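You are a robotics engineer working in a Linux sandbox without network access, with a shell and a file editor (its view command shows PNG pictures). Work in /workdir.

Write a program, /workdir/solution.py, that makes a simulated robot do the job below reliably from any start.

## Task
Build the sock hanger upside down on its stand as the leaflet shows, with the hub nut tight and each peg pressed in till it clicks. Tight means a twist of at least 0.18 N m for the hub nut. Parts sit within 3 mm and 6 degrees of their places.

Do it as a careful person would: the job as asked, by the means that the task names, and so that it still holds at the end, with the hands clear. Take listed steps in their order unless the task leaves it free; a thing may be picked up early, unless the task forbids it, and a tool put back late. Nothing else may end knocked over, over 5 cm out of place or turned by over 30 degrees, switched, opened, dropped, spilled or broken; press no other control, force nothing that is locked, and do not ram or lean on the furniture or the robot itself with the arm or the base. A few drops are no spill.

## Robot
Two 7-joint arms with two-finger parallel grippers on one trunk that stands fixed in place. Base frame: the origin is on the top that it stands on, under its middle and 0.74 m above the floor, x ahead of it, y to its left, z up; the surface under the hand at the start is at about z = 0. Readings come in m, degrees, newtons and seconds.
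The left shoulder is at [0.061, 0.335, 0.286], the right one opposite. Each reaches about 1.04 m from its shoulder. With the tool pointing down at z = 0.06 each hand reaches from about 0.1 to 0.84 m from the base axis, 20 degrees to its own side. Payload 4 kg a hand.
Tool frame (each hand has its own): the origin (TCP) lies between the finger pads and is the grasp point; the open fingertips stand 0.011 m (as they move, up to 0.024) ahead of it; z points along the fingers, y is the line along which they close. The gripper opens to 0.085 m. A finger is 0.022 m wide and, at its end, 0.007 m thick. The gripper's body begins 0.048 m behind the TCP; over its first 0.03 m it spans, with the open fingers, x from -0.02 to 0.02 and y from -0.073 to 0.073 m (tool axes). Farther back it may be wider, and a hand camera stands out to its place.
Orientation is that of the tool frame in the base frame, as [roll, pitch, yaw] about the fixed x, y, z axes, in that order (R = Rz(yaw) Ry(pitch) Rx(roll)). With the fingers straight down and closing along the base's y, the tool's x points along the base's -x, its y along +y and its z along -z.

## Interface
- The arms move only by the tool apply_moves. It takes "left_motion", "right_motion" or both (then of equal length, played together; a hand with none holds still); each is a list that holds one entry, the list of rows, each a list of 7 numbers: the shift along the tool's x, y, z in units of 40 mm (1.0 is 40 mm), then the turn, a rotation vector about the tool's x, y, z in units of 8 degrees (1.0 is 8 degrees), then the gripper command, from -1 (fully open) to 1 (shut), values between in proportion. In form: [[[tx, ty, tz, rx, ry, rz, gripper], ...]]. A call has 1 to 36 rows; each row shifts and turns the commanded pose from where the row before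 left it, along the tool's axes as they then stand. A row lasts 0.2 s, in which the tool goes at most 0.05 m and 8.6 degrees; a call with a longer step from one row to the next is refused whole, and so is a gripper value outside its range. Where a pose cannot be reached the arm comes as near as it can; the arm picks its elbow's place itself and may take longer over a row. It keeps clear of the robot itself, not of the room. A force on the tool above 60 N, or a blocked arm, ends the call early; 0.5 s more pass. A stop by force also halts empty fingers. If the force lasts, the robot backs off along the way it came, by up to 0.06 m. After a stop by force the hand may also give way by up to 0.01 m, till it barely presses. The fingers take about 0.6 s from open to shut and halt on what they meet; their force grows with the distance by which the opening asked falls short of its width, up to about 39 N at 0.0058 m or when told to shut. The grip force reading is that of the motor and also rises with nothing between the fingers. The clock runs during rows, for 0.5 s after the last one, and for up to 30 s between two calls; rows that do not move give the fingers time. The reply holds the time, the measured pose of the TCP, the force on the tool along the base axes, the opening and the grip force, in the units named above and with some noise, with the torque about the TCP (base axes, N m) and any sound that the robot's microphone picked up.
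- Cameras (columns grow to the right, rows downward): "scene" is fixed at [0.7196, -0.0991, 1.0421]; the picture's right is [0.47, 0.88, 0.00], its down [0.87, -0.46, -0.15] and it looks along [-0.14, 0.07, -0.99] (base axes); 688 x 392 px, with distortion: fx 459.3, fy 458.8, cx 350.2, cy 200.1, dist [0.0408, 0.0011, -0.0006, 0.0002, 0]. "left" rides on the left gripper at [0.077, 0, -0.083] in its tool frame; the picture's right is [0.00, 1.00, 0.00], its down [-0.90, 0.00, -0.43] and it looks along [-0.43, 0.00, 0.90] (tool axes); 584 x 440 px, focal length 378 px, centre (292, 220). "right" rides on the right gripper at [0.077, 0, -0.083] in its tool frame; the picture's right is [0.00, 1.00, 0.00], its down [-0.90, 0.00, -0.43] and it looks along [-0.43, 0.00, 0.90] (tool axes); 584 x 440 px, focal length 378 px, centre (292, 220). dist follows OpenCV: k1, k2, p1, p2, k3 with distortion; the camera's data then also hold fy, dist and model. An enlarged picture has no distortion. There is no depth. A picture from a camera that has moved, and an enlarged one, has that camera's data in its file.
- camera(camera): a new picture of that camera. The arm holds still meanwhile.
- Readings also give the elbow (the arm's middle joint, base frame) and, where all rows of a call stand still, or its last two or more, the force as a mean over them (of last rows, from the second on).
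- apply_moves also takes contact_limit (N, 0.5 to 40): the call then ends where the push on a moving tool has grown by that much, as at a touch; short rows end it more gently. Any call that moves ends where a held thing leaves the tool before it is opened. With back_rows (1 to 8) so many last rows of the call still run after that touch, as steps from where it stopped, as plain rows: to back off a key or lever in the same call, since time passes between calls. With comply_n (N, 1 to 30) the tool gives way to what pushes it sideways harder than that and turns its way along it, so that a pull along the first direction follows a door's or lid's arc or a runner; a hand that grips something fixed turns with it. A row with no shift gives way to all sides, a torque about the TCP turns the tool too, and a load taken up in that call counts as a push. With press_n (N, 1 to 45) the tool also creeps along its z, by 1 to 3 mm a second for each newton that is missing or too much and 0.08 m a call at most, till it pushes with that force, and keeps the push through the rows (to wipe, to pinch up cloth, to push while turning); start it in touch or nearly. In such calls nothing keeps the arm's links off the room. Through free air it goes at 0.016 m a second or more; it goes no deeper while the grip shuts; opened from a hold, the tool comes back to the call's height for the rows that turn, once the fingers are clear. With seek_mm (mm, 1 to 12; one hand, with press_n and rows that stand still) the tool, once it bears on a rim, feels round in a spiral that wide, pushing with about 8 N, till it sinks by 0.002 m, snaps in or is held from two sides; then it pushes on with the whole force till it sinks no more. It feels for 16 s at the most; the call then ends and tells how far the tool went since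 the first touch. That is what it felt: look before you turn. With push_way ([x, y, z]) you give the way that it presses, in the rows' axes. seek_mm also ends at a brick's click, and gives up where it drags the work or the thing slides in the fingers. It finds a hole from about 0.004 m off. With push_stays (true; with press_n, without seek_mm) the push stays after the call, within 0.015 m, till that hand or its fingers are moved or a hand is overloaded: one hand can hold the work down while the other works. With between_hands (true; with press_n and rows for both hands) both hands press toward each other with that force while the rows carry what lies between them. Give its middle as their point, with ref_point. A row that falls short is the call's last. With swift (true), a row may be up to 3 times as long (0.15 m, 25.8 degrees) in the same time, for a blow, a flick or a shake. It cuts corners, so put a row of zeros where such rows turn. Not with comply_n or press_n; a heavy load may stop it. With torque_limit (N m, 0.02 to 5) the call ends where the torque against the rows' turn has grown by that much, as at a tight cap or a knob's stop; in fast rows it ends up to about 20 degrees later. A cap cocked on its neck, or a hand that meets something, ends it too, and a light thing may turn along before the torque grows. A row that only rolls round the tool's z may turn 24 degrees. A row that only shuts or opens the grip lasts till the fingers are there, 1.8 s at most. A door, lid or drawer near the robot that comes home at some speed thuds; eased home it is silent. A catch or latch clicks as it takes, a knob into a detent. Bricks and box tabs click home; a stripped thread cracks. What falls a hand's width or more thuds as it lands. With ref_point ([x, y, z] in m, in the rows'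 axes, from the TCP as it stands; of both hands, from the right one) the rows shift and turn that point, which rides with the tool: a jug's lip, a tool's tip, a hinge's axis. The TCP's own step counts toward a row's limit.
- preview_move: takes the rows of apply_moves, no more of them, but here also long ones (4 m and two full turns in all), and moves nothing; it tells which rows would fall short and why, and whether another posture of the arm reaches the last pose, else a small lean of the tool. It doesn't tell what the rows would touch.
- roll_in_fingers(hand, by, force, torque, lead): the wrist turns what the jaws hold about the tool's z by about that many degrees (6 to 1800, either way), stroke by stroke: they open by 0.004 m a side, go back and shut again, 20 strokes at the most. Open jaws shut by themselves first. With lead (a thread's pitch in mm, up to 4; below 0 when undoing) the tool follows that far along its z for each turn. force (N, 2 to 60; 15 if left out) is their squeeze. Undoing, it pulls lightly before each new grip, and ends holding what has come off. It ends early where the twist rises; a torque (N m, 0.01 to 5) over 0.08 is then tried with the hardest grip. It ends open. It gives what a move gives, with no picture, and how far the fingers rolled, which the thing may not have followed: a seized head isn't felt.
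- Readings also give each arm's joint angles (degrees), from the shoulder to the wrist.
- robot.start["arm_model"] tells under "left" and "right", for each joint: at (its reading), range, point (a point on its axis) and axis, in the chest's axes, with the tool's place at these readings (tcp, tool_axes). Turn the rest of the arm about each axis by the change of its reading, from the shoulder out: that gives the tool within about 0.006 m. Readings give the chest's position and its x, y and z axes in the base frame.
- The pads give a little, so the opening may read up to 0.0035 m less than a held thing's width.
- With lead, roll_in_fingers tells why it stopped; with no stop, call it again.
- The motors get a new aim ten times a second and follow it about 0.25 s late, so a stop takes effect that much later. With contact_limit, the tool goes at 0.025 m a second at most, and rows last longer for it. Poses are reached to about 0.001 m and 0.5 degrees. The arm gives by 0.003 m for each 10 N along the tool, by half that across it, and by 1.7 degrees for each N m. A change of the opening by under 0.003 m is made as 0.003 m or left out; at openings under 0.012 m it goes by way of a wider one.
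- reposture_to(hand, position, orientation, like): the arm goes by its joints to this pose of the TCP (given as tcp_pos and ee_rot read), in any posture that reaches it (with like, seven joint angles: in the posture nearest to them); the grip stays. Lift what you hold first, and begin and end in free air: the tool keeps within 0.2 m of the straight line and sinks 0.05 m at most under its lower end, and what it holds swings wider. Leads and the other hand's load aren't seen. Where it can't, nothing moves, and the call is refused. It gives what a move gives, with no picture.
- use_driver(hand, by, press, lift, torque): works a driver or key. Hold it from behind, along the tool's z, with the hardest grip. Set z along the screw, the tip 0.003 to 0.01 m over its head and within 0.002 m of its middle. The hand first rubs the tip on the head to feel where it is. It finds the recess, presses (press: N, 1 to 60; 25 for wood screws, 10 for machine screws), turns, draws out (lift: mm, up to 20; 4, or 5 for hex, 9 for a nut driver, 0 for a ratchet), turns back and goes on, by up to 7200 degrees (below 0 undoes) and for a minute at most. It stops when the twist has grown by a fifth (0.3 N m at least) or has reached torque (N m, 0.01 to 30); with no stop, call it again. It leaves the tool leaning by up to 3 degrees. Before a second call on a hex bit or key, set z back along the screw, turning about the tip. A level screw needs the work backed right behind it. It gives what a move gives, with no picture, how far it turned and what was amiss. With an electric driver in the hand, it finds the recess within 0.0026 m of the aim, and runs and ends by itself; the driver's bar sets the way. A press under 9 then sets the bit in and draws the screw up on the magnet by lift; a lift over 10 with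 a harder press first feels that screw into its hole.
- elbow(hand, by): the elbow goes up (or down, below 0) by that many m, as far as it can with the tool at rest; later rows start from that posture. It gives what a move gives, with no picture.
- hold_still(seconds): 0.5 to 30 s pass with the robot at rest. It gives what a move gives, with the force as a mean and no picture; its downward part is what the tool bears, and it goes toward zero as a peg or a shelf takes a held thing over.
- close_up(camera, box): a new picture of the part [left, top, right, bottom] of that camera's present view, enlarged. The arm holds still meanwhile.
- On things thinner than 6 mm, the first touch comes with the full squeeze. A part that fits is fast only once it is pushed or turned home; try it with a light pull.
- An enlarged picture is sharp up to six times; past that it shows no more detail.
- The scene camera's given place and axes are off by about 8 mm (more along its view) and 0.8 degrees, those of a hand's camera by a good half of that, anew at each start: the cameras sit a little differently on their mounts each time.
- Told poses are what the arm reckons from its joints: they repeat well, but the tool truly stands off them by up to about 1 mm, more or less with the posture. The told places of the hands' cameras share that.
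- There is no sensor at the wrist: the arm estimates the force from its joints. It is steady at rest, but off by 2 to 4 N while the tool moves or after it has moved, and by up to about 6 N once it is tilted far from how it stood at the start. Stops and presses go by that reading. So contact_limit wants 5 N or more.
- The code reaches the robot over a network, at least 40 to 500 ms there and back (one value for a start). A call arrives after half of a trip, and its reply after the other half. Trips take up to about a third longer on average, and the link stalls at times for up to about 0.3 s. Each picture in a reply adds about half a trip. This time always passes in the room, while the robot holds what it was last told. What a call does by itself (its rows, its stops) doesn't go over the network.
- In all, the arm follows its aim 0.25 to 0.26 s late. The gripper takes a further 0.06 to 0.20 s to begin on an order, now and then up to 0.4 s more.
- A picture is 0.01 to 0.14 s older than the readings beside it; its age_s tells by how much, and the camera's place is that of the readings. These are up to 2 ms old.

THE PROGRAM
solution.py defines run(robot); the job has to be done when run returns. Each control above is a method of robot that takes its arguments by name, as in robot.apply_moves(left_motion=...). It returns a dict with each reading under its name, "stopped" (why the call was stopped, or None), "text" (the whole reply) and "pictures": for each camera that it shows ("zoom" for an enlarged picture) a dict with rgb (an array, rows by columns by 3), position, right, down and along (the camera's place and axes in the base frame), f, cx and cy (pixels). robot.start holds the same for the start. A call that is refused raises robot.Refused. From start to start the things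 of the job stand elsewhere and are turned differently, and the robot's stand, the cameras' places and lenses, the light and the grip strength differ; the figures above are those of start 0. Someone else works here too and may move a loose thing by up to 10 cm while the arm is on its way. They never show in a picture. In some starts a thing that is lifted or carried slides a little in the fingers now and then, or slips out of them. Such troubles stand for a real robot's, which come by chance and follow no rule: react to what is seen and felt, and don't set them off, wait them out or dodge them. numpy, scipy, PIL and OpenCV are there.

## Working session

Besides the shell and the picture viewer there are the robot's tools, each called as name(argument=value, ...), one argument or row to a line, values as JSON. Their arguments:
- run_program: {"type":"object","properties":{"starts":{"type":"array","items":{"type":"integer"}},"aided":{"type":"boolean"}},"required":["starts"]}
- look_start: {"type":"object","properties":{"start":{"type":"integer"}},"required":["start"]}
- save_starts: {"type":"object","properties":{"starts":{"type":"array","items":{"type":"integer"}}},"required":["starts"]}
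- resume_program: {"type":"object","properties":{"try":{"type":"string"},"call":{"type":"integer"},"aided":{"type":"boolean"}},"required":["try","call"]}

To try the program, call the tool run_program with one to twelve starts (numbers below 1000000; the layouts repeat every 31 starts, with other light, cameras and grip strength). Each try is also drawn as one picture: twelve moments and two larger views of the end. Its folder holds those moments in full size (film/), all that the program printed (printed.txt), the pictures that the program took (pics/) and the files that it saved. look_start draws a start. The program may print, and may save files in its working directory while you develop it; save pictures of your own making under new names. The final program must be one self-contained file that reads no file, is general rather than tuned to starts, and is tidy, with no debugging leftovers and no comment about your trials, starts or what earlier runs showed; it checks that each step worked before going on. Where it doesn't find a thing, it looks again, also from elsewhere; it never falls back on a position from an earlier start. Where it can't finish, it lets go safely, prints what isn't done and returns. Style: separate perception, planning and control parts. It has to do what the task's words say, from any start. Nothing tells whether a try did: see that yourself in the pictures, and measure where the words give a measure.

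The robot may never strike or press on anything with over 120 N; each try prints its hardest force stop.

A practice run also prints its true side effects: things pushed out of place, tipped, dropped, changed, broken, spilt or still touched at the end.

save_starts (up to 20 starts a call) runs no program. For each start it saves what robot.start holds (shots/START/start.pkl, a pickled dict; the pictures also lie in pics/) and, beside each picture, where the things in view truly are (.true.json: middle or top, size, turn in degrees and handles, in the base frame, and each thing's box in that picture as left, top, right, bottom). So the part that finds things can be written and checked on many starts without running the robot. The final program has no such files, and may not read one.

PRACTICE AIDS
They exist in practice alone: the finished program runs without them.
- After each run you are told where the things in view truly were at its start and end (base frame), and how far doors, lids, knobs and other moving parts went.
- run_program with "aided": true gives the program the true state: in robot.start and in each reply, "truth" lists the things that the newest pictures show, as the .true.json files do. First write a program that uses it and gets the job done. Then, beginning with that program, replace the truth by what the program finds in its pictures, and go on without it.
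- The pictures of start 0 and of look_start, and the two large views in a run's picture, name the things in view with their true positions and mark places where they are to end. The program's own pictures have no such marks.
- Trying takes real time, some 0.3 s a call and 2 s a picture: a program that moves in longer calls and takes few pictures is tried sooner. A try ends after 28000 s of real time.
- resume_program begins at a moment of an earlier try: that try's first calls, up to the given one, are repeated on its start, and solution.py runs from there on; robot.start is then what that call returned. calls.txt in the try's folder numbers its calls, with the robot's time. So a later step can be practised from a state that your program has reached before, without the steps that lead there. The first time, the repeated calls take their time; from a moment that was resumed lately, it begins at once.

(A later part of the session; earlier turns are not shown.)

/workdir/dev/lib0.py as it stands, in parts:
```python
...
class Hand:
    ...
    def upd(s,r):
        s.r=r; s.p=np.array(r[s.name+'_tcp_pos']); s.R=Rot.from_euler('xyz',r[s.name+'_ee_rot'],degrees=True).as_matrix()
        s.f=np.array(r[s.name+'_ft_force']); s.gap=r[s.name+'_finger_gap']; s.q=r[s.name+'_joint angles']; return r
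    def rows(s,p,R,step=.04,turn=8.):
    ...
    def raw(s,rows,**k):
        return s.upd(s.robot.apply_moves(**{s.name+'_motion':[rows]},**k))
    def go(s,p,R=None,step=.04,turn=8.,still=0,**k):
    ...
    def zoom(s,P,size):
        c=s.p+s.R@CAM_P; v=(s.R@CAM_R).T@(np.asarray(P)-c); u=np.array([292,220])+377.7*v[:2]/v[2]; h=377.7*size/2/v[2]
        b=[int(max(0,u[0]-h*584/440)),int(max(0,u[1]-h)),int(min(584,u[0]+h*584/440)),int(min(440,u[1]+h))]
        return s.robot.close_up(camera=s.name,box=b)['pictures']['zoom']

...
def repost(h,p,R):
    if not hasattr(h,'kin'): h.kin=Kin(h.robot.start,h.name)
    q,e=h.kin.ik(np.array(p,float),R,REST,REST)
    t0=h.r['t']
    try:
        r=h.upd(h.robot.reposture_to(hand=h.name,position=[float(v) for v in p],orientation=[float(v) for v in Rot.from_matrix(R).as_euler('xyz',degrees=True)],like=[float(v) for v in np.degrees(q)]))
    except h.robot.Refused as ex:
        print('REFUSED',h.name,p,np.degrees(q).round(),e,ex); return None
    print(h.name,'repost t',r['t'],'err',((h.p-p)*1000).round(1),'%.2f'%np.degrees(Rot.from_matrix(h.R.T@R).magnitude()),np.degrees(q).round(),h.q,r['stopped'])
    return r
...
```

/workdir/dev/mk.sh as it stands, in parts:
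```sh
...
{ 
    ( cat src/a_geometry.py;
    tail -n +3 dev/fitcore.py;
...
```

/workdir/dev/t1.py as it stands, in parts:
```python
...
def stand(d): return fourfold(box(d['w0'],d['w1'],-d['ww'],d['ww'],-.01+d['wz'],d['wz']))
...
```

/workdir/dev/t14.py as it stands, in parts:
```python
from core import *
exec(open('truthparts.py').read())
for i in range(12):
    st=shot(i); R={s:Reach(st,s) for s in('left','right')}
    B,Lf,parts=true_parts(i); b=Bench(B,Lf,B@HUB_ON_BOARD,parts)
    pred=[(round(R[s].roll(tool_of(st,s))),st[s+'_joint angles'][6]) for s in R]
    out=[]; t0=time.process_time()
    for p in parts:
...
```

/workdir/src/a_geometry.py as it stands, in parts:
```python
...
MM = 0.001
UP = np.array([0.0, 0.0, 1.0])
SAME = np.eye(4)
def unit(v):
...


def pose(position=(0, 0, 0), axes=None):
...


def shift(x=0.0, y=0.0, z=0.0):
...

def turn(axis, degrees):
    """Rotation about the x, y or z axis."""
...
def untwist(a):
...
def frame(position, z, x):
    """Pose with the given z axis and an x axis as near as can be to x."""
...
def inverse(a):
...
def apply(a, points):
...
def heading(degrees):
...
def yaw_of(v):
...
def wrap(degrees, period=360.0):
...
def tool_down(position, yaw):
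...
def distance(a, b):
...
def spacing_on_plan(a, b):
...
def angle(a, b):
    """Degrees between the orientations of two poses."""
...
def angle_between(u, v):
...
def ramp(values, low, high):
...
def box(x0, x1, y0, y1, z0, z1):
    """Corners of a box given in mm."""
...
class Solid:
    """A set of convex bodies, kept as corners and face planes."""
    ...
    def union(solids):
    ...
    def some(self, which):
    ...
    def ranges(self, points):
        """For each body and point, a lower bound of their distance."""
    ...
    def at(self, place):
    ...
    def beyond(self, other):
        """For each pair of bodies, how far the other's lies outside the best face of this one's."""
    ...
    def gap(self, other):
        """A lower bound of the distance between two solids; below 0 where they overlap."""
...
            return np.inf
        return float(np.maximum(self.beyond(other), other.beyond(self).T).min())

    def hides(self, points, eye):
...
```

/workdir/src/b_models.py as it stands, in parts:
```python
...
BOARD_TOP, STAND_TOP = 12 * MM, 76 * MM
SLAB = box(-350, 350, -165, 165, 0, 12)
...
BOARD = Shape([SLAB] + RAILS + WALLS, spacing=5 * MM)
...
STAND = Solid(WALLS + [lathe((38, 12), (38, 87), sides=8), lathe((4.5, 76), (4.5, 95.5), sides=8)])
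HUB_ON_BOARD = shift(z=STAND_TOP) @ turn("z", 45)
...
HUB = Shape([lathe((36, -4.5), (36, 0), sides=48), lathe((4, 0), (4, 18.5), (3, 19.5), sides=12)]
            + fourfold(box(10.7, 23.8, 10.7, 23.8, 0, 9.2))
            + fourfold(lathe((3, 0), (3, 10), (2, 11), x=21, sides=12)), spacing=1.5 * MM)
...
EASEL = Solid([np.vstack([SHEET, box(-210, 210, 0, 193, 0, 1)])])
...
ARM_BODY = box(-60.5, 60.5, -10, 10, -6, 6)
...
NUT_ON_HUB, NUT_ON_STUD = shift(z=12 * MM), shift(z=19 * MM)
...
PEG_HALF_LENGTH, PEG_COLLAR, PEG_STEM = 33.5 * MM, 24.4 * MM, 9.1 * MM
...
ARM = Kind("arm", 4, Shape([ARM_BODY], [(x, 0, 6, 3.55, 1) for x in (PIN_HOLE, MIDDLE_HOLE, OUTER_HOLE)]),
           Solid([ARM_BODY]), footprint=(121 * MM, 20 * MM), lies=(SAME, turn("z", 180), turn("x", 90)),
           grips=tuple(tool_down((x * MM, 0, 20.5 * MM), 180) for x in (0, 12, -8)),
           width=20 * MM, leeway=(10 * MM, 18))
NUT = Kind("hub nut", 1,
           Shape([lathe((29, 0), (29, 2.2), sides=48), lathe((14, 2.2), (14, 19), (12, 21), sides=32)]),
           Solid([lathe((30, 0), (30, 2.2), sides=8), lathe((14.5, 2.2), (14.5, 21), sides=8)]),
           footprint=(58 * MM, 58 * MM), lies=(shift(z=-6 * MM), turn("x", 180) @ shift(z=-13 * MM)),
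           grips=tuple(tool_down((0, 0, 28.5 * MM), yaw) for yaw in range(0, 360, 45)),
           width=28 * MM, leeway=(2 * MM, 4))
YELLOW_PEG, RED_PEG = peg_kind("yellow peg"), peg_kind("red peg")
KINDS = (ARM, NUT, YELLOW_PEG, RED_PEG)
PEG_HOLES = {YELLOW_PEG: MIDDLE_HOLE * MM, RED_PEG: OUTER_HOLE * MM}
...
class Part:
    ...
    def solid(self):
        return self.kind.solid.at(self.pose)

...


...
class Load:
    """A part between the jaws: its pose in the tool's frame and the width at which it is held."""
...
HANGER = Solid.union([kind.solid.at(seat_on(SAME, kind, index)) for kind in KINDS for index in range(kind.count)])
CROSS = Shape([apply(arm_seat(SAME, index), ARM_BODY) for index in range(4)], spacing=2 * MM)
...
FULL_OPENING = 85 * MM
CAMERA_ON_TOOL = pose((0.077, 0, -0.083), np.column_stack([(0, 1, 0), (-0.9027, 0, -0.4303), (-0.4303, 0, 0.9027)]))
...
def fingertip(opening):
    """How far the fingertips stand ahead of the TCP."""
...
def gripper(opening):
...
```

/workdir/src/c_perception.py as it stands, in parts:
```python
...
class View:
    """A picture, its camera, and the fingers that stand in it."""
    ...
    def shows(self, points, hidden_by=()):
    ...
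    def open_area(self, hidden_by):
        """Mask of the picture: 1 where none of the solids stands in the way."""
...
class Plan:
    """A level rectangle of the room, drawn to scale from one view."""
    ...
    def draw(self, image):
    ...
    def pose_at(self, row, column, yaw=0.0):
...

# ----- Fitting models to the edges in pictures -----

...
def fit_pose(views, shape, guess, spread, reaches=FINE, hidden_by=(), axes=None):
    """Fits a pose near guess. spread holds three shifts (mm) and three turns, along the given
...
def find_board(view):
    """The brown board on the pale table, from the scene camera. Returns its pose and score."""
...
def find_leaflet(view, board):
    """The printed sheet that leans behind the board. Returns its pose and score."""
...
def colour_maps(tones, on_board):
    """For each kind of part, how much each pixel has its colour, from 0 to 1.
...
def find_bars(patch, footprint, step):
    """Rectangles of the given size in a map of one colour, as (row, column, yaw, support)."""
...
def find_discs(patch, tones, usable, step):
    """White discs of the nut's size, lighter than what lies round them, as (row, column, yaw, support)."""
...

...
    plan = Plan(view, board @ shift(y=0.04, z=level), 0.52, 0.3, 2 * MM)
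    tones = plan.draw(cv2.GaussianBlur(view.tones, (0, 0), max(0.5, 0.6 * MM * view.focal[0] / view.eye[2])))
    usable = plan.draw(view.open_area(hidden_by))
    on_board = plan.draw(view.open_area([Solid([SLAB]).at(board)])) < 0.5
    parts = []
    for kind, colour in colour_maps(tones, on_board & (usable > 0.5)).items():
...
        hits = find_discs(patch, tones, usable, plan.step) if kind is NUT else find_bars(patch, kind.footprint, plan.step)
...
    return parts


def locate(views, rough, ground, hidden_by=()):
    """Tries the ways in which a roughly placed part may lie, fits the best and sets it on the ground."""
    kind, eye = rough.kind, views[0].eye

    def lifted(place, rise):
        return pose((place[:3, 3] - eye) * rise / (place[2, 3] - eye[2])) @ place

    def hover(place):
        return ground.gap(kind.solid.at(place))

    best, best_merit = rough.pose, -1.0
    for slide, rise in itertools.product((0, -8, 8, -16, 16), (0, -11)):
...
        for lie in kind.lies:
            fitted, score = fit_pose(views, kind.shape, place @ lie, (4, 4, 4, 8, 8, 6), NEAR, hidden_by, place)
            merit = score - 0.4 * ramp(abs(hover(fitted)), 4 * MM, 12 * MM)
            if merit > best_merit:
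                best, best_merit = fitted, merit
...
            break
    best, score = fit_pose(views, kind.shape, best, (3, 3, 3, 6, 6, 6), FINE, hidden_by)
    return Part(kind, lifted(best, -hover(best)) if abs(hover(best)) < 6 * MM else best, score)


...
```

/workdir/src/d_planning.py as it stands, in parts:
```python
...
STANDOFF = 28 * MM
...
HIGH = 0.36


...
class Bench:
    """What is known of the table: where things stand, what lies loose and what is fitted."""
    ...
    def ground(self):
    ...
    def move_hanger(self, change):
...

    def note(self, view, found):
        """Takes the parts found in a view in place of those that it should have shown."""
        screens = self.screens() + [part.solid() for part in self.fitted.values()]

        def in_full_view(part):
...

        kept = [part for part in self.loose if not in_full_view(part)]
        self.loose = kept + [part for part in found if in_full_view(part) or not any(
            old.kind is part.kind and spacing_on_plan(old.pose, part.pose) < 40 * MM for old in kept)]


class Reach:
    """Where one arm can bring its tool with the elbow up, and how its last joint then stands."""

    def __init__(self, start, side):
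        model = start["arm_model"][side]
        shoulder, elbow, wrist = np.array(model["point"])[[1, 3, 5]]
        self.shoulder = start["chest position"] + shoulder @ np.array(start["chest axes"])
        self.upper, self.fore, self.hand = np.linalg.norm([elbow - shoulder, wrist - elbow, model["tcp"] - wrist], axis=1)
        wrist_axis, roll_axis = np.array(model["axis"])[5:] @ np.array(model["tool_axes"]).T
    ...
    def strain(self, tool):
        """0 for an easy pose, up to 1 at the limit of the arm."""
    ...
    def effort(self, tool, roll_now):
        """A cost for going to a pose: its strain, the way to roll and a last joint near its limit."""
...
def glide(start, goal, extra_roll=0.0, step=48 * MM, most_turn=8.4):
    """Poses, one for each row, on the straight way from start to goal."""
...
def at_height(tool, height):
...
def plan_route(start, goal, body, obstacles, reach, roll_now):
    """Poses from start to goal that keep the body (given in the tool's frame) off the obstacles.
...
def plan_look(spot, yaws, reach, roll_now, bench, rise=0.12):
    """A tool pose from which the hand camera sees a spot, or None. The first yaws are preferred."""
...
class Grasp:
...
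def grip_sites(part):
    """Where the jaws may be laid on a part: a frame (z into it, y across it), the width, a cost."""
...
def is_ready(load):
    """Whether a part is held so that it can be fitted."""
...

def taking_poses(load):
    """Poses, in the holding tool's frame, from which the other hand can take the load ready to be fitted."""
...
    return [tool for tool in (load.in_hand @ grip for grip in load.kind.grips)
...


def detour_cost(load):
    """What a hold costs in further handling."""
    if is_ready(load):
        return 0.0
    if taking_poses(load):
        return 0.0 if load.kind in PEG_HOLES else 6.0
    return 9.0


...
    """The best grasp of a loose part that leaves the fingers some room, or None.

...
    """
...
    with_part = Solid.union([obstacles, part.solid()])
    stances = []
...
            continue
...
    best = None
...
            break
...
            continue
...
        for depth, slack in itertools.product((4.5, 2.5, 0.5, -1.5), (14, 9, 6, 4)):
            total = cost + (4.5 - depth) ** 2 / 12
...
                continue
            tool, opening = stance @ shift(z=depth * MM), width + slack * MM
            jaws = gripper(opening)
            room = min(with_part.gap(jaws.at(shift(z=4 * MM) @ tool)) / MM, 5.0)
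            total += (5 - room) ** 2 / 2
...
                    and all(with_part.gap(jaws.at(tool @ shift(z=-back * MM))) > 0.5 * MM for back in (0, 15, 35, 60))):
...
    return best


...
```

```bash
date; cd /workdir; python3 - <<'E'
p='src/d_planning.py'; s=open(p).read()

old=s[s.index("    def note(self, view, found):"):s.index("class Reach:")]
new='''    def note(self, view, found):
        """Takes the parts found in a view in place of those that it should have shown."""
        screens = self.screens() + [part.solid() for part in self.fitted.values()]

        def in_full_view(part):
            points = apply(part.level_frame(), np.outer((-0.4, 0, 0.4), (part.kind.footprint[0], 0, 0)))
            return view.shows(points, screens).all() and angle_between(view.eye - points[1], UP) < 45

        kept = [part for part in self.loose if not in_full_view(part)]
        self.loose = kept + [part for part in found if in_full_view(part) or not any(
            old.kind is part.kind and spacing_on_plan(old.pose, part.pose) < 40 * MM for old in kept)]


'''
s=s.replace(old,new)

old=s[s.index("def taking_poses"):s.index("def detour_cost")]
new='''def taking_poses(load):
    """Poses, in the holding tool's frame, from which the other hand can take the load ready to be fitted."""
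    holder = Solid.union([gripper(load.width), gripper(load.width + RELEASE)])
    taker = Solid.union([gripper(load.kind.width), gripper(load.kind.width + RECEIVE)])
    return [tool for tool in (load.in_hand @ grip for grip in load.kind.grips)
            if angle_between(tool[:3, 2], UP) > 50 and holder.gap(taker.at(tool)) > 0.5 * MM]


'''
s=s.replace(old,new)
s=s.replace("HIGH = 0.36\n","RELEASE, RECEIVE = 14 * MM, 18 * MM\nHIGH = 0.36\n")

old=s[s.index("def plan_grasp"):]
new='''def plan_grasp(part, obstacles, reach, roll_now, failed=(), judge=detour_cost, most_cost=np.inf):
    """The best grasp of a loose part that leaves the fingers some room, or None.

    The tool may pitch about its closing line, and lean across a narrow part, which then rolls
    into line with the pads.
    """
    obstacles = obstacles.near(part.pose[:3, 3], 0.25)
    with_part = Solid.union([obstacles, part.solid()])
    stances = []
    for (site, width, cost), flip, pitch, lean in itertools.product(
            grip_sites(part), (0, 180), (0, 14, -14, 28, -28), (0, 10, -10, 19, -19)):
        if lean and width > ARM.width:
            continue
        tilted = turn("y", pitch) @ shift(z=-fingertip(width))
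        square, stance = (site @ turn("z", flip) @ turn("x", by) @ tilted for by in (0, lean))
        cost += abs(pitch) / 14 + abs(lean) / 6 + angle_between(stance[:3, 2], -UP) / 30 + reach.effort(stance, roll_now)
        cost += 3 * sum(distance(stance, tool) < 9 * MM and angle(stance, tool) < 8 for tool in failed)
        stances.append((cost, stance, inverse(square) @ part.pose, width))
    best = None
    for cost, stance, in_hand, width in sorted(stances, key=lambda option: option[0]):
        if cost >= most_cost:
            break
        if obstacles.gap(gripper(width + 4 * MM).at(shift(z=4 * MM) @ stance @ shift(z=-1.5 * MM))) < 1.2 * MM:
            continue
        cost += judge(Load(part.kind, shift(z=-4 * MM) @ in_hand, width))
        for depth, slack in itertools.product((4.5, 2.5, 0.5, -1.5), (14, 9, 6, 4)):
            total = cost + (4.5 - depth) ** 2 / 12
            if total + (5 - min(slack / 2, 5)) ** 2 / 2 >= most_cost:
                continue
            tool, opening = stance @ shift(z=depth * MM), width + slack * MM
            jaws = gripper(opening)
            room = min(with_part.gap(jaws.at(shift(z=4 * MM) @ tool)) / MM, 5.0)
            total += (5 - room) ** 2 / 2
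            if (room >= 1.2 and total < most_cost and obstacles.gap(gripper(width).at(tool)) > 0.5 * MM
                    and all(with_part.gap(jaws.at(tool @ shift(z=-back * MM))) > 0.5 * MM for back in (0, 15, 35, 60))):
                best, most_cost = Grasp(tool, opening, Load(part.kind, shift(z=-depth * MM) @ in_hand, width), total), total
    return best


def beyond_board(point, board):
    """How far a point lies outside the board's outline; below 0 inside."""
    return float((np.abs(apply(inverse(board), point))[:2] - SLAB.max(axis=0)[:2]).max())


def plan_drag(part, bench, reach, roll_now):
    """Where to set the shut fingers on a hemmed-in part, and the shift that draws it clear; or None."""
    level, solid = part.level_frame(), part.solid()
    fixed, obstacles = bench.fixed().near(level[:3, 3], 0.35), bench.obstacles(but=part).near(level[:3, 3], 0.35)
    sides = obstacles.some(obstacles.corners[..., 2].max(axis=1) > solid.corners[..., 2].min() + 5 * MM)
    snug = min(fixed.gap(solid.at(shift(z=3 * MM))), 0.0) - 0.5 * MM
    pulls = []
    for yaw, length in itertools.product(range(0, 360, 15), (14, 30, 50, 75)):
        pull = heading(yaw) * length * MM
        outside = beyond_board(level[:3, 3] + pull, bench.board)
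        if (outside < max(22 * MM, beyond_board(level[:3, 3], bench.board)) and all(
                fixed.gap(solid.at(pose(pull * share + 3 * MM * UP))) > snug for share in (0.15, 0.3, 0.5, 0.75, 1))):
            freedom = min(sides.gap(solid.at(pose(pull))), 50 * MM) / MM
            pulls.append((length / 8 - freedom + 25 * ramp(outside, -25 * MM, 10 * MM), pull))
    top = min(solid.corners[..., 2].max(), level[2, 3] + 15 * MM) - level[2, 3]
    for _, pull in sorted(pulls, key=lambda option: option[0])[:12]:
        touches = []
        for along, yaw, lean in itertools.product((0, 0.2, -0.2), range(0, 360, 30), (0, 15, 30)):
            way = unit(-UP - np.tan(np.radians(lean)) * unit(pull))
            tip = apply(level, (along * part.kind.footprint[0], 0, top))
            tool = frame(tip - way * fingertip(0), way, heading(yaw))
            touches.append((reach.effort(tool, roll_now) + lean / 10 + 4 * abs(along), tool))
        for cost, tool in sorted(touches, key=lambda option: option[0]):
            stops = [tool @ shift(z=-STANDOFF)] + [pose(pull * share) @ tool for share in (0, 0.5, 1)]
            if cost < np.inf and all(fixed.gap(gripper(0).at(shift(z=6 * MM) @ stop)) > 4 * MM for stop in stops):
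                return tool, pull
    return None


def plan_put_aside(load, bench, reach, roll_now, next_reaches):
    """A tool pose that lays the load on a free spot of the board, where one of next_reaches gets it; or None."""
    obstacles = Solid.union([bench.obstacles(), HANGER.at(bench.board @ HUB_ON_BOARD)])
    sides = obstacles.some(obstacles.corners[..., 2].max(axis=1) > bench.board[2, 3] + BOARD_TOP + 4 * MM)
    holds = [lie @ inverse(load.in_hand) for lie in load.kind.lies]
    hold = min(holds, key=lambda tool: tool[2, 2])
    if angle_between(hold[:3, 2], -UP) > 45:
        hold = tool_down((0, 0, 0), 0) @ shift(*-load.in_hand[:3, 3])
    solid = load.kind.solid.at(hold @ load.in_hand)
    rise = BOARD_TOP - solid.corners[..., 2].min()
    spots = apply(bench.board, [(x, y, rise) for x in np.arange(-0.3, 0.31, 0.02) for y in np.arange(-0.12, 0.121, 0.02)])
    options = []
    for spot in spots[sides.ranges(spots).min(axis=0) > 18 * MM]:
        next_strain = min(other.strain(tool_down(spot, 0)) for other in next_reaches)
        for place in (flat_pose(spot, yaw) for yaw in range(0, 360, 45)):
            cost = reach.effort(place @ hold, roll_now) + 2 * next_strain + 20 * (next_strain > 0.9)
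            if cost < np.inf:
                cost += 8 * ramp(sides.near(spot, 0.12).gap(solid.at(place)), 50 * MM, 0)
                options.append((cost + 4 * ramp(beyond_board(spot, bench.board), -75 * MM, -25 * MM) ** 2, place @ hold))
    jaws = gripper(min(load.width + RELEASE, FULL_OPENING))
    return next((tool for _, tool in sorted(options, key=lambda option: option[0])
                 if all(sides.gap(jaws.at(tool @ shift(z=-back))) > 6 * MM for back in (0, 0.03, 0.06))), None)


def plan_handover(load, giver, taker, giver_roll, taker_roll, here, bench):
    """The giver's tool pose and the taker's relative to it, low over the board; or None.

    The two tools form a V, each on the side of its own shoulder.
    """
    obstacles = bench.obstacles()
    giving = Solid.union([gripper(load.width + RELEASE), load.kind.solid.at(load.in_hand)])
    taking = gripper(load.kind.width + RECEIVE)
    options = []
    for other in taking_poses(load):
        vee = frame(load.in_hand[:3, 3], unit(UP + other[:3, 2] + [1e-3, 0, 0]), UP - other[:3, 2])
        for along, height, swing in itertools.product((-0.22, -0.11, 0, 0.11, 0.22), (0.1, 0.15, 0.2, 0.25), (0, 25, -25)):
            place = tool_down(apply(bench.board, (along, 0, height)), yaw_of(taker.shoulder - giver.shoulder) + swing)
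            tool = place @ inverse(vee)
            cost = giver.effort(tool, giver_roll) + taker.effort(tool @ other, taker_roll)
            options.append((cost + 8 * height + 4 * spacing_on_plan(place, here) + abs(swing) / 40, tool, other))
    return next(((tool, other) for cost, tool, other in sorted(options, key=lambda option: option[0])
                 if cost < np.inf and all(obstacles.gap(body.at(place @ shift(z=-back))) > 20 * MM for back in (0, 0.07)
                                          for body, place in ((giving, tool), (taking, tool @ other)))), None)
'''
s=s.replace(old,new)
open(p,'w').write(s)

p='src/a_geometry.py'; s=open(p).read()
s=s.replace('''        return float(np.maximum(self.beyond(other), other.beyond(self).T).min())
''','''        if not len(self.corners):
            return np.inf
        return float(np.maximum(self.beyond(other), other.beyond(self).T).min())
''')
open(p,'w').write(s)

p='src/b_models.py'; s=open(p).read()
s=s.replace('''        return self.kind.solid.at(self.pose)
''','''        return self.kind.solid.at(self.pose)

    def level_frame(self):
        """A level frame at the part's middle, x along its length."""
        place = self.pose @ inverse(self.kind.lies[0])
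        return flat_pose(place[:3, 3], yaw_of(place[:3, 0]))
''')
open(p,'w').write(s)

p='src/c_perception.py'; s=open(p).read()
old=s[s.index("def find_parts"):]
new='''def find_parts(view, board, hidden_by, fitted=(), level=19 * MM):
    """Rough places of the loose parts in a view, taken to have their middles on the given level."""
    plan = Plan(view, board @ shift(y=0.04, z=level), 0.52, 0.3, 2 * MM)
    tones = plan.draw(cv2.GaussianBlur(view.tones, (0, 0), max(0.5, 0.6 * MM * view.focal[0] / view.eye[2])))
    usable = plan.draw(view.open_area(hidden_by))
    on_board = plan.draw(view.open_area([Solid([SLAB]).at(board)])) < 0.5
    parts = []
    for kind, colour in colour_maps(tones, on_board & (usable > 0.5)).items():
        patch = colour * usable * plan.draw(view.open_area([part.solid() for part in fitted if part.kind is kind]))
        hits = find_discs(patch, tones, usable, plan.step) if kind is NUT else find_bars(patch, kind.footprint, plan.step)
        parts += [Part(kind, plan.pose_at(row, column, yaw) @ kind.lies[0], support) for row, column, yaw, support in hits]
    return parts


def locate(views, rough, ground, hidden_by=()):
    """Tries the ways in which a roughly placed part may lie, fits the best and sets it on the ground."""
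    kind, eye = rough.kind, views[0].eye

    def lifted(place, rise):
        return pose((place[:3, 3] - eye) * rise / (place[2, 3] - eye[2])) @ place

    def hover(place):
        return ground.gap(kind.solid.at(place))

    best, best_merit = rough.pose, -1.0
    for slide, rise in itertools.product((0, -8, 8, -16, 16), (0, -11)):
        place = lifted(rough.level_frame() @ shift(x=slide * MM), rise * MM)
        for lie in kind.lies:
            fitted, score = fit_pose(views, kind.shape, place @ lie, (4, 4, 4, 8, 8, 6), NEAR, hidden_by, place)
            merit = score - 0.4 * ramp(abs(hover(fitted)), 4 * MM, 12 * MM)
            if merit > best_merit:
                best, best_merit = fitted, merit
        if rise and best_merit > 0.74:
            break
    best, score = fit_pose(views, kind.shape, best, (3, 3, 3, 6, 6, 6), FINE, hidden_by)
    return Part(kind, lifted(best, -hover(best)) if abs(hover(best)) < 6 * MM else best, score)


def fit_load(view, tool, load):
    """Where a held part sits in the jaws, allowing for its having slid. Returns the load and its score."""
    best, best_score = load.in_hand, -1.0
    pads = shift(z=fingertip(load.width) - 6 * MM)
    slides = [(0, 0, 0), (0, 0, 0)] + list(itertools.product((0, -7, 7), (0, 7, -7), (0, -14, 14, -30, 30)))
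    for count, (x, z, pitch) in enumerate(slides):
        guess = pads @ shift(x=x * MM, z=z * MM) @ turn("y", pitch) @ inverse(pads) @ load.in_hand
        fitted, score = fit_pose([view], load.kind.shape, tool @ guess, (3, 0.8, 3, 1, 6, 1),
                                 NEAR if count else FINE, axes=tool)
        if score > best_score + 0.03:
            best, best_score = inverse(tool) @ fitted, score
        if count and best_score > 0.66:
            break
    return Load(load.kind, best, load.width), best_score
'''
s=s.replace(old,new)
open(p,'w').write(s)
E
cat > src/e_control.py <<'E'


# =============================================================================
# Control
# =============================================================================

class Mishap(Exception):
    """A step went wrong in a way that another attempt may mend."""


class Unfinished(Exception):
    """The job cannot be finished."""


class Link:
    """The robot's controls and its newest readings."""

    def __init__(self, robot):
        self.robot, self.readings = robot, robot.start

    def call(self, control, **arguments):
        try:
            self.readings = getattr(self.robot, control)(**arguments)
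        except self.robot.Refused as refusal:
            raise Mishap(f"{control} was refused: {refusal}") from refusal
        return self.readings


class Hand:
    """One arm with its gripper and camera. aim is the pose that it was last told to take."""

    ROW_SHIFT, ROW_TURN, MOST_ROWS = 40 * MM, 8.0, 36
    GIVE = 0.55 * MM  # for each newton
    REST_POSTURE = (0.0, 30.0, -20.0, 80.0, 0.0, 70.0)

    def __init__(self, link, side):
        self.link, self.side = link, side
        self.reach = Reach(link.robot.start, side)
        self.lens = View(link.robot.start["pictures"][side])
        self.correction = SAME
        self.aim, self.opening, self.load = self.tool, self.gap, None

    def reading(self, name):
        return self.link.readings[f"{self.side}_{name}"]

    @property
    def tool(self):
        return pose(self.reading("tcp_pos"), Rotation.from_euler("xyz", self.reading("ee_rot"), degrees=True).as_matrix())

    @property
    def gap(self):
        return min(self.reading("finger_gap"), FULL_OPENING)

    @property
    def roll(self):
        return self.reading("joint angles")[6]

    def held(self):
        return Part(self.load.kind, self.tool @ self.load.in_hand)

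    def body(self):
        """The gripper and its load, in the tool's frame."""
        if self.load:
            return Solid.union([gripper(self.load.width), self.load.kind.solid.at(self.load.in_hand)])
        return Solid.union([gripper(self.gap), gripper(self.opening)])

    # ----- Pictures -----

    def view(self):
        return View(self.link.call("camera", camera=self.side)["pictures"][self.side], self.correction, self.gap)

    def zoom(self, points, margin=12 * MM):
        """An enlarged picture that holds the points."""
        local = apply(inverse(self.tool @ CAMERA_ON_TOOL @ self.correction), np.reshape(points, (-1, 3)))
        pixels, size = self.lens.pixels(local), np.array(self.lens.tones.shape[1::-1])
        spans = np.ptp(pixels, axis=0) + 2 * margin * self.lens.focal / max(local[:, 2].min(), 0.05)
        half = size / 2 * np.clip((spans / size).max(), 1 / 5, 1)
        middle = np.clip((pixels.min(axis=0) + pixels.max(axis=0)) / 2, half, size - half)
        frame_box = [int(value) for value in (*(middle - half), *(middle + half))]
        picture = self.link.call("close_up", camera=self.side, box=frame_box)["pictures"]["zoom"]
        return View(picture, self.correction, self.gap)

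    # ----- Motion -----

    def play(self, poses, **options):
        """Runs the tool through the poses, one row each. Returns why it stopped early, or None."""
        scale = [self.ROW_SHIFT] * 3 + [self.ROW_TURN] * 3
        rows = [[*(untwist(inverse(before) @ after) / scale).tolist(), float(1 - 2 * self.opening / FULL_OPENING)]
                for before, after in zip([self.aim] + poses, poses)]
        for first in range(0, len(rows), self.MOST_ROWS):
            last = min(first + self.MOST_ROWS, len(rows))
            stopped = self.link.call("apply_moves", **{f"{self.side}_motion": [rows[first:last]]}, **options)["stopped"]
            self.aim = self.tool if stopped else poses[last - 1]
            if self.load and self.gap < 3 * MM:
                raise Mishap(f"the {self.load.kind.name} slipped out of the {self.side} hand")
            if stopped:
                return stopped
        return None

    def is_at(self, goal, most_shift=2.5 * MM, most_turn=1.5):
        return distance(self.tool, goal) < most_shift and angle(self.tool, goal) < most_turn

    def slide(self, goal, exact=False):
        """A short straight move through free air."""
        self.play(glide(self.aim, goal) + [goal])
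        if not (self.is_at(goal, 0.6 * MM, 0.8) if exact else self.is_at(goal)):
            self.aim = self.tool
            self.play(glide(self.aim, goal) + [goal])
        if not self.is_at(goal, 5 * MM, 3):
            self.aim = self.tool
            raise Mishap(f"the {self.side} hand was held up")

    def travel(self, goal, obstacles, opening=None):
        """A move on a planned route. If the arm falls short, it tries again from another posture."""
        if opening is not None:
            self.opening = opening
        for attempt in range(4):
            if attempt == 2:
                self.change_posture(at_height(goal, HIGH), obstacles)
            self.play(plan_route(self.aim, goal, self.body(), obstacles, self.reach, self.roll) or [goal])
            if self.is_at(goal):
                return
            self.aim = self.tool
        raise Mishap(f"the {self.side} hand cannot get to its place")

    def change_posture(self, goal, obstacles):
        """Rises, then goes to a high pose by the joints, in the usual elbow-up posture."""
        top = at_height(self.aim, HIGH)
        self.play(plan_route(self.aim, top, self.body(), obstacles, self.reach, self.roll) or [top])
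        self.link.call("reposture_to", hand=self.side, position=goal[:3, 3].tolist(),
                       orientation=Rotation.from_matrix(goal[:3, :3]).as_euler("xyz", degrees=True).tolist(),
                       like=[*self.REST_POSTURE, float(np.clip(self.reach.roll(goal), -170, 170))])
        self.aim = self.tool

    def feel(self, goal, near_enough=2 * MM):
        """Goes toward goal until it touches something. Returns how far it stayed short."""
        way = unit(goal[:3, 3] - self.aim[:3, 3])
        for limit in (6, 7):
            stopped = self.play(glide(self.aim, goal) + [goal], contact_limit=limit)
            short = float((goal - self.tool)[:3, 3] @ way)
            if not stopped or short < near_enough:
                break
        return short

    def press(self, force, way, **options):
        """Pushes along a direction, then eases off. Returns what was heard."""
        unloaded = np.array(self.reading("ft_force"))
        self.play([self.aim] * 5, press_n=force, push_way=(way @ self.aim[:3, :3]).tolist(), **options)
        heard = str(self.link.readings.get("heard") or "")
        for _ in range(3):
            push = float((unloaded - self.reading("ft_force")) @ way)
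            if push < 3:
                break
            self.aim = self.tool
            self.play(glide(self.aim, pose(-way * push * self.GIVE) @ self.aim))
        self.aim = self.tool
        return heard

    def turn_against(self, degrees, torque):
        """Turns about the tool's axis until the twist has grown by torque. Returns whether it did."""
        return bool(self.play(glide(self.aim, self.aim @ turn("z", degrees), most_turn=2), torque_limit=torque))

    # ----- Fingers -----

    def set_opening(self, opening):
        self.opening = float(np.clip(opening, 0, FULL_OPENING))
        self.play([self.aim])

    def shut_on(self, width):
        """Shuts the jaws. Returns whether something of about that width is between them."""
        self.set_opening(0)
        return -4.5 * MM < self.gap - width < 3.5 * MM

    def release(self):
        self.load = None
        self.set_opening(self.gap + RELEASE)
E
cat > src/f_job.py <<'E'


# =============================================================================
# The job
# =============================================================================

PARKING = (0.38, 0.40, 0.33)
UNSEEN = Solid([box(-2000, 2000, -2000, 2000, -50, 275)])
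HUB_PLAY = 5.0
NUT_TORQUE, THREAD_PITCH_MM = 0.4, 1.25
PEG_FORCES = (34, 38, 42)
HOVER = {ARM: 30 * MM, NUT: 85 * MM, YELLOW_PEG: 32 * MM, RED_PEG: 32 * MM}
SURE = 0.5
"""The least share of its edges that a part must show to count as found."""


class Job:
    def __init__(self, robot):
        self.link = Link(robot)
        self.hands = [Hand(self.link, side) for side in ("left", "right")]
        self.bench, self.boards = None, {}
        self.failed_grasps, self.setbacks = [], []
        self.next_hands = self.hands
        self.nut_tight = False

    def build(self):
        self.persist(self.find_the_bench)
        for hand in self.hands:
            self.persist(self.calibrate, hand)
        self.persist(self.clear_the_stand, attempts=14)
        self.persist(self.turn_hub_to_its_stop)
        self.fit_all(ARM, recheck=True)
        self.fit_all(NUT)
        self.persist(self.tighten_nut)
        for kind in PEG_HOLES:
            self.fit_all(kind)
        self.persist(self.check_the_hanger)

    def persist(self, step, *arguments, attempts=8):
        """Runs a step, and after a mishap runs it again with empty hands."""
        for _ in range(attempts):
            try:
                self.empty_hands()
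                return step(*arguments)
            except Mishap as mishap:
                last = mishap
                print(f"Trying again: {mishap}.")
        raise Unfinished(str(last))

    def left_to_do(self):
        fitted = self.bench.fitted if self.bench else {}
        counts = {kind: kind.count - sum(key[0] is kind for key in fitted) for kind in KINDS}
        return ([f"fit {count} x {kind.name}" for kind, count in counts.items() if count]
                + ["tighten the hub nut"] * (not self.nut_tight))

    # ----- The two hands -----

    def partner(self, hand):
        return self.hands[hand is self.hands[0]]

    def obstacles(self):
        return self.bench.obstacles() if self.bench else UNSEEN

    def parking_pose(self, hand):
        place = np.multiply(PARKING, (1, np.sign(hand.reach.shoulder[1]), 1))
        return min((tool_down(place, yaw) for yaw in range(0, 360, 10)), key=lambda tool: hand.reach.effort(tool, hand.roll))

    def park(self, hand):
        goal = self.parking_pose(hand)
        if distance(hand.aim, goal) > 0.01:
            other = self.partner(hand)
            hand.travel(goal, Solid.union([self.obstacles(), other.body().at(other.tool)]))
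        if hand.reading("joint angles")[1] < -10:
            hand.change_posture(at_height(goal, HIGH), self.obstacles())

    def hand_for(self, spot):
        """The hand that works most easily over a spot, with the other one out of its way."""
        hand = min(self.hands, key=lambda hand: np.linalg.norm(hand.reach.shoulder - spot) + 0.3 * np.linalg.norm(hand.aim[:3, 3] - spot))
        self.park(self.partner(hand))
        return hand

    def empty_hands(self):
        for hand in self.hands:
            if hand.load and hand.gap < 3 * MM:
                below = flat_pose([*hand.held().pose[:2, 3], 19 * MM], 0)
                self.bench.loose.append(Part(hand.load.kind, below @ hand.load.kind.lies[0], 0.6))
                hand.release()
        for hand in self.hands:
            if hand.load:
                self.park(self.partner(hand))
                self.put_aside(hand)

    def let_go(self):
        """Lays down whatever is held and takes both hands away."""
        self.next_hands = self.hands
        for step in [self.empty_hands] * 2 + [lambda hand=hand: self.park(hand) for hand in self.hands]:
            try:
                step()
            except Mishap as mishap:
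                print(f"While letting go: {mishap}.")

    # ----- Finding things -----

    def scene_view(self):
        for hand in self.hands:
            self.park(hand)
        return View(self.link.call("camera", camera="scene")["pictures"]["scene"])

    def find_the_bench(self):
        view = self.scene_view()
        board, score = find_board(view)
        for hand in self.hands:
            if score < SURE:
                hand.travel(tool_down((0.5, 0.4 * hand.reach.shoulder[1], 0.45), 180), UNSEEN)
                view = hand.view()
                board, score = find_board(view)
        if score < SURE:
            raise Mishap("the work board was not found")
        leaflet, _ = find_leaflet(view, board)
        level = flat_pose([*board[:2, 3], 0], yaw_of(board[:3, 0]))
        self.bench = Bench(level, level @ inverse(board) @ leaflet, level @ HUB_ON_BOARD)
        self.note_scene(view, board)

    def note_scene(self, view, board_as_seen):
        view.pose = self.bench.board @ inverse(board_as_seen) @ view.pose
        self.note(view)

    def note(self, view):
        bench = self.bench
        bench.note(view, find_parts(view, bench.board, [EASEL.at(bench.leaflet)], bench.fitted.values()))

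    def calibrate(self, hand):
        """Looks at the stand from four sides, to learn where it is and how the hand's camera sits."""
        bench = self.bench
        self.park(self.partner(hand))
        over = bench.hub[:3, 3] + 0.125 * UP
        middle = min(range(0, 360, 10), key=lambda yaw: abs(hand.reach.roll(tool_down(over, yaw))))
        tools = sorted((tool_down(over, middle + side) for side in (-90, 0, 90)),
                       key=lambda tool: abs(hand.reach.roll(tool) - 90 * np.sign(hand.roll)))
        way = unit(-UP + 0.5 * unit((over - hand.reach.shoulder) * [1, 1, 0]))
        views = []
        for tool in tools + [frame(bench.hub[:3, 3] - 0.135 * way, way, tools[-1][:3, 0])]:
            hand.travel(tool, bench.obstacles(), FULL_OPENING)
            views.append(hand.view())
        correction, board, hub, score = calibrate(views, bench.board)
        if score < SURE:
            raise Mishap(f"the {hand.side} camera did not find the stand")
        change = board @ inverse(bench.board)
        for part in bench.loose:
            part.pose = change @ part.pose
        bench.board, bench.leaflet, bench.hub = board, change @ bench.leaflet, hub
        hand.correction, self.boards[hand] = correction, board

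    def look_at(self, hand, spot, yaws=range(0, 360, 45), rise=0.12):
        bench = self.bench
        tool = plan_look(spot, yaws, hand.reach, hand.roll, bench, rise)
        if tool is None:
            raise Mishap(f"the {hand.side} hand finds no place to look from")
        hand.travel(tool, bench.obstacles(), FULL_OPENING)
        view = hand.view()
        board, score = fit_pose([view], BOARD, self.boards[hand], (1, 1, 0.5, 0, 0, 0.2), FINE,
                                [part.solid() for part in bench.fitted.values()])
        bench.board = board if score > SURE else self.boards[hand]
        self.note(view)
        return view

    def search(self, kind):
        """Looks for a missing part with the scene camera, then close by with the hands' cameras."""
        bench = self.bench
        view = self.scene_view()
        self.note_scene(view, fit_pose([view], BOARD, bench.board, (15, 15, 12, 0.7, 0.7, 1), (20, 14, 10, 7, 5, 4, 3))[0])
        for x, y in [(0, 0), (0, -0.1), (0.1, 0), (0, 0.1), (-0.1, 0)] + list(itertools.product((-0.4, -0.24, 0.24, 0.4), (-0.1, 0.12))):
            if self.candidates(kind):
                return
            spot = apply(bench.board, (x, y, BOARD_TOP))
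            hand = self.hand_for(spot)
            if plan_look(spot, range(0, 360, 45), hand.reach, hand.roll, bench, 0.2) is not None:
                self.look_at(hand, spot, rise=0.2)
        if not self.candidates(kind):
            raise Mishap(f"no loose {kind.name} was found")

    def setbacks_at(self, part, hand=None):
        return sum(kind is part.kind and spacing_on_plan(place, part.pose) < 25 * MM and hand in (None, who)
                   for kind, place, who in self.setbacks)

    def candidates(self, kind):
        return [part for part in self.bench.loose if part.kind is kind and self.setbacks_at(part) < 2 + 4 * (part.score > 0.7)]

    def choose(self, parts, wanted_hands):
        """The easiest of the parts to go for, and the hand to do it."""
        def cost(hand, part):
            spot = part.pose[:3, 3]
            way = unit(-UP + 0.4 * unit((spot - hand.reach.shoulder) * [1, 1, 0]))
            upright, leaning = (hand.reach.strain(frame(spot, z, (1, 0, 0))) for z in (-UP, way))
            return (3 * upright + 30 * (min(upright, leaning) > 0.95) + 4 * (hand not in wanted_hands) - 5 * part.score
                    + 2 * self.setbacks_at(part, hand) + 2 * np.linalg.norm(hand.reach.shoulder - spot))

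        hand, part = min(itertools.product(self.hands, parts), key=lambda pair: cost(*pair))
        self.park(self.partner(hand))
        return hand, part

    def inspect(self, hand, part):
        """Finds a part again from close by, and with it what lies round it."""
        bench, kind = self.bench, part.kind
        self.setbacks.append((kind, part.pose, hand))
        for _ in range(3):
            level = part.level_frame()
            yaws = range(0, 360, 45) if kind is NUT else [yaw_of(level[:3, 0]) + by for by in (0, 180, 90, 270, 45, 225, 135, 315)]
            view = self.look_at(hand, level[:3, 3], yaws)
            near = sorted((other for other in bench.loose if other.kind is kind and other is not part),
                          key=lambda other: spacing_on_plan(other.pose, level))
            if not near or not 45 * MM < spacing_on_plan(near[0].pose, level) < 0.14 or part in bench.loose:
                break
            part = near[0]
        close = [other for other in bench.loose if spacing_on_plan(other.pose, level) < (other.kind.footprint[0] + kind.footprint[0]) / 2 + 20 * MM]
        views = [view, hand.zoom(apply(level, box(-50, 50, -50, 50, 0, 0)), kind.footprint[0] / 5)]
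        bench.loose = [other for other in bench.loose if other not in close]
        found = self.settle(views, close)
        if not any(other.kind is kind for other in found) and spacing_on_plan(level, bench.hub) < 0.18:
            found = self.settle(views, [other for other in find_parts(view, bench.board, [], bench.fitted.values(), 0.092)
                                        if other.kind is kind and spacing_on_plan(other.pose, bench.hub) < 0.14])
        found = [other for other in found if other.kind is kind]
        if not found:
            raise Mishap(f"the {kind.name} is not where it was seen")
        return min(found, key=lambda other: spacing_on_plan(other.pose, level))

    def settle(self, views, rough_parts):
        """Locates rough parts exactly and enters those that prove real. Returns them."""
        bench, found = self.bench, []
        screens = [STAND.at(bench.board)] + [part.solid() for part in bench.fitted.values()]
        for part in sorted((locate(views, rough, bench.fixed(), screens) for rough in rough_parts), key=lambda part: -part.score):
            if part.score > SURE and all(other.solid().gap(part.solid()) > -5 * MM for other in found + list(bench.fitted.values())):
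                found.append(part)
        bench.loose += found
        return found

    # ----- Handling -----

    def pick(self, hand, part, judge=detour_cost):
        """Grasps a located part and lifts it. One that is hemmed in is drawn clear instead."""
        bench = self.bench
        obstacles = bench.obstacles(but=part)
        grasp = plan_grasp(part, obstacles, hand.reach, hand.roll, self.failed_grasps, judge, most_cost=19)
        if grasp is None or grasp.cost - judge(grasp.load) > 10:
            drag = plan_drag(part, bench, hand.reach, hand.roll)
            if drag:
                self.drag(hand, part, *drag)
                raise Mishap(f"the {part.kind.name} had to be drawn clear first")
        if grasp is None:
            raise Mishap(f"the {hand.side} hand finds no grasp on the {part.kind.name}")
        tool = self.approach(hand, part, grasp.tool, grasp.opening)
        self.failed_grasps.append(tool)
        short = hand.feel(tool)
        if short > 3.5 * MM or not hand.shut_on(grasp.load.width):
            hand.set_opening(grasp.opening)
            hand.slide(tool @ shift(z=-STANDOFF))
            raise Mishap(f"the fingers missed the {part.kind.name}")
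        self.failed_grasps.pop()
        bench.loose.remove(part)
        hand.load = Load(part.kind, shift(z=short) @ grasp.load.in_hand, grasp.load.width)
        hand.slide(hand.aim @ shift(z=-STANDOFF))

    def approach(self, hand, part, tool, opening):
        """Stops short of a tool pose on a part and looks once more. Returns that pose, corrected."""
        hand.travel(tool @ shift(z=-STANDOFF), self.obstacles(), opening)
        view = hand.zoom(part.solid().corners)
        seen, score = fit_pose([view], part.kind.shape, part.pose, (2, 2, 0.3, 0, 0, 2 * (part.kind is not NUT)), FINE,
                               [STAND.at(self.bench.board)] + [other.solid() for other in self.bench.fitted.values()], SAME)
        if score < 0.42 or distance(seen, part.pose) > 4 * MM:
            raise Mishap(f"the {part.kind.name} has moved")
        tool, part.pose = seen @ inverse(part.pose) @ tool, seen
        hand.slide(tool @ shift(z=-0.6 * STANDOFF), exact=True)
        return tool

    def drag(self, hand, part, tool, pull):
        hand.travel(tool @ shift(z=-STANDOFF), self.obstacles(), 0.0)
        if hand.feel(tool @ shift(z=5 * MM), 9 * MM) < 12 * MM:
            down = shift(z=-4 * hand.GIVE) @ hand.aim
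            hand.play([down] + glide(down, pose(pull) @ down, step=6 * MM), contact_limit=20)
            part.pose = pose(pull) @ part.pose
        hand.slide(hand.aim @ shift(z=-STANDOFF))

    def put_aside(self, hand):
        """Lays the load on a free spot, from where it can be grasped anew."""
        bench = self.bench
        tool = plan_put_aside(hand.load, bench, hand.reach, hand.roll, [other.reach for other in self.next_hands])
        if tool is None:
            raise Mishap(f"there is no room to lay down the {hand.load.kind.name}")
        hand.travel(shift(z=STANDOFF) @ tool, bench.obstacles())
        hand.feel(shift(z=-12 * MM) @ tool, 16 * MM)
        bench.loose.append(hand.held())
        hand.release()
        hand.slide(hand.aim @ shift(z=-STANDOFF))

    def check_load(self, hand, view):
        load, score = fit_load(view, hand.tool, hand.load)
        if score < 0.45:
            raise Mishap(f"the {load.kind.name} does not sit in the {hand.side} hand as it should")
        hand.load = load

    def hand_over(self, giver, taker):
        bench = self.bench
        plan = plan_handover(giver.load, giver.reach, taker.reach, giver.roll, taker.roll, giver.aim, bench)
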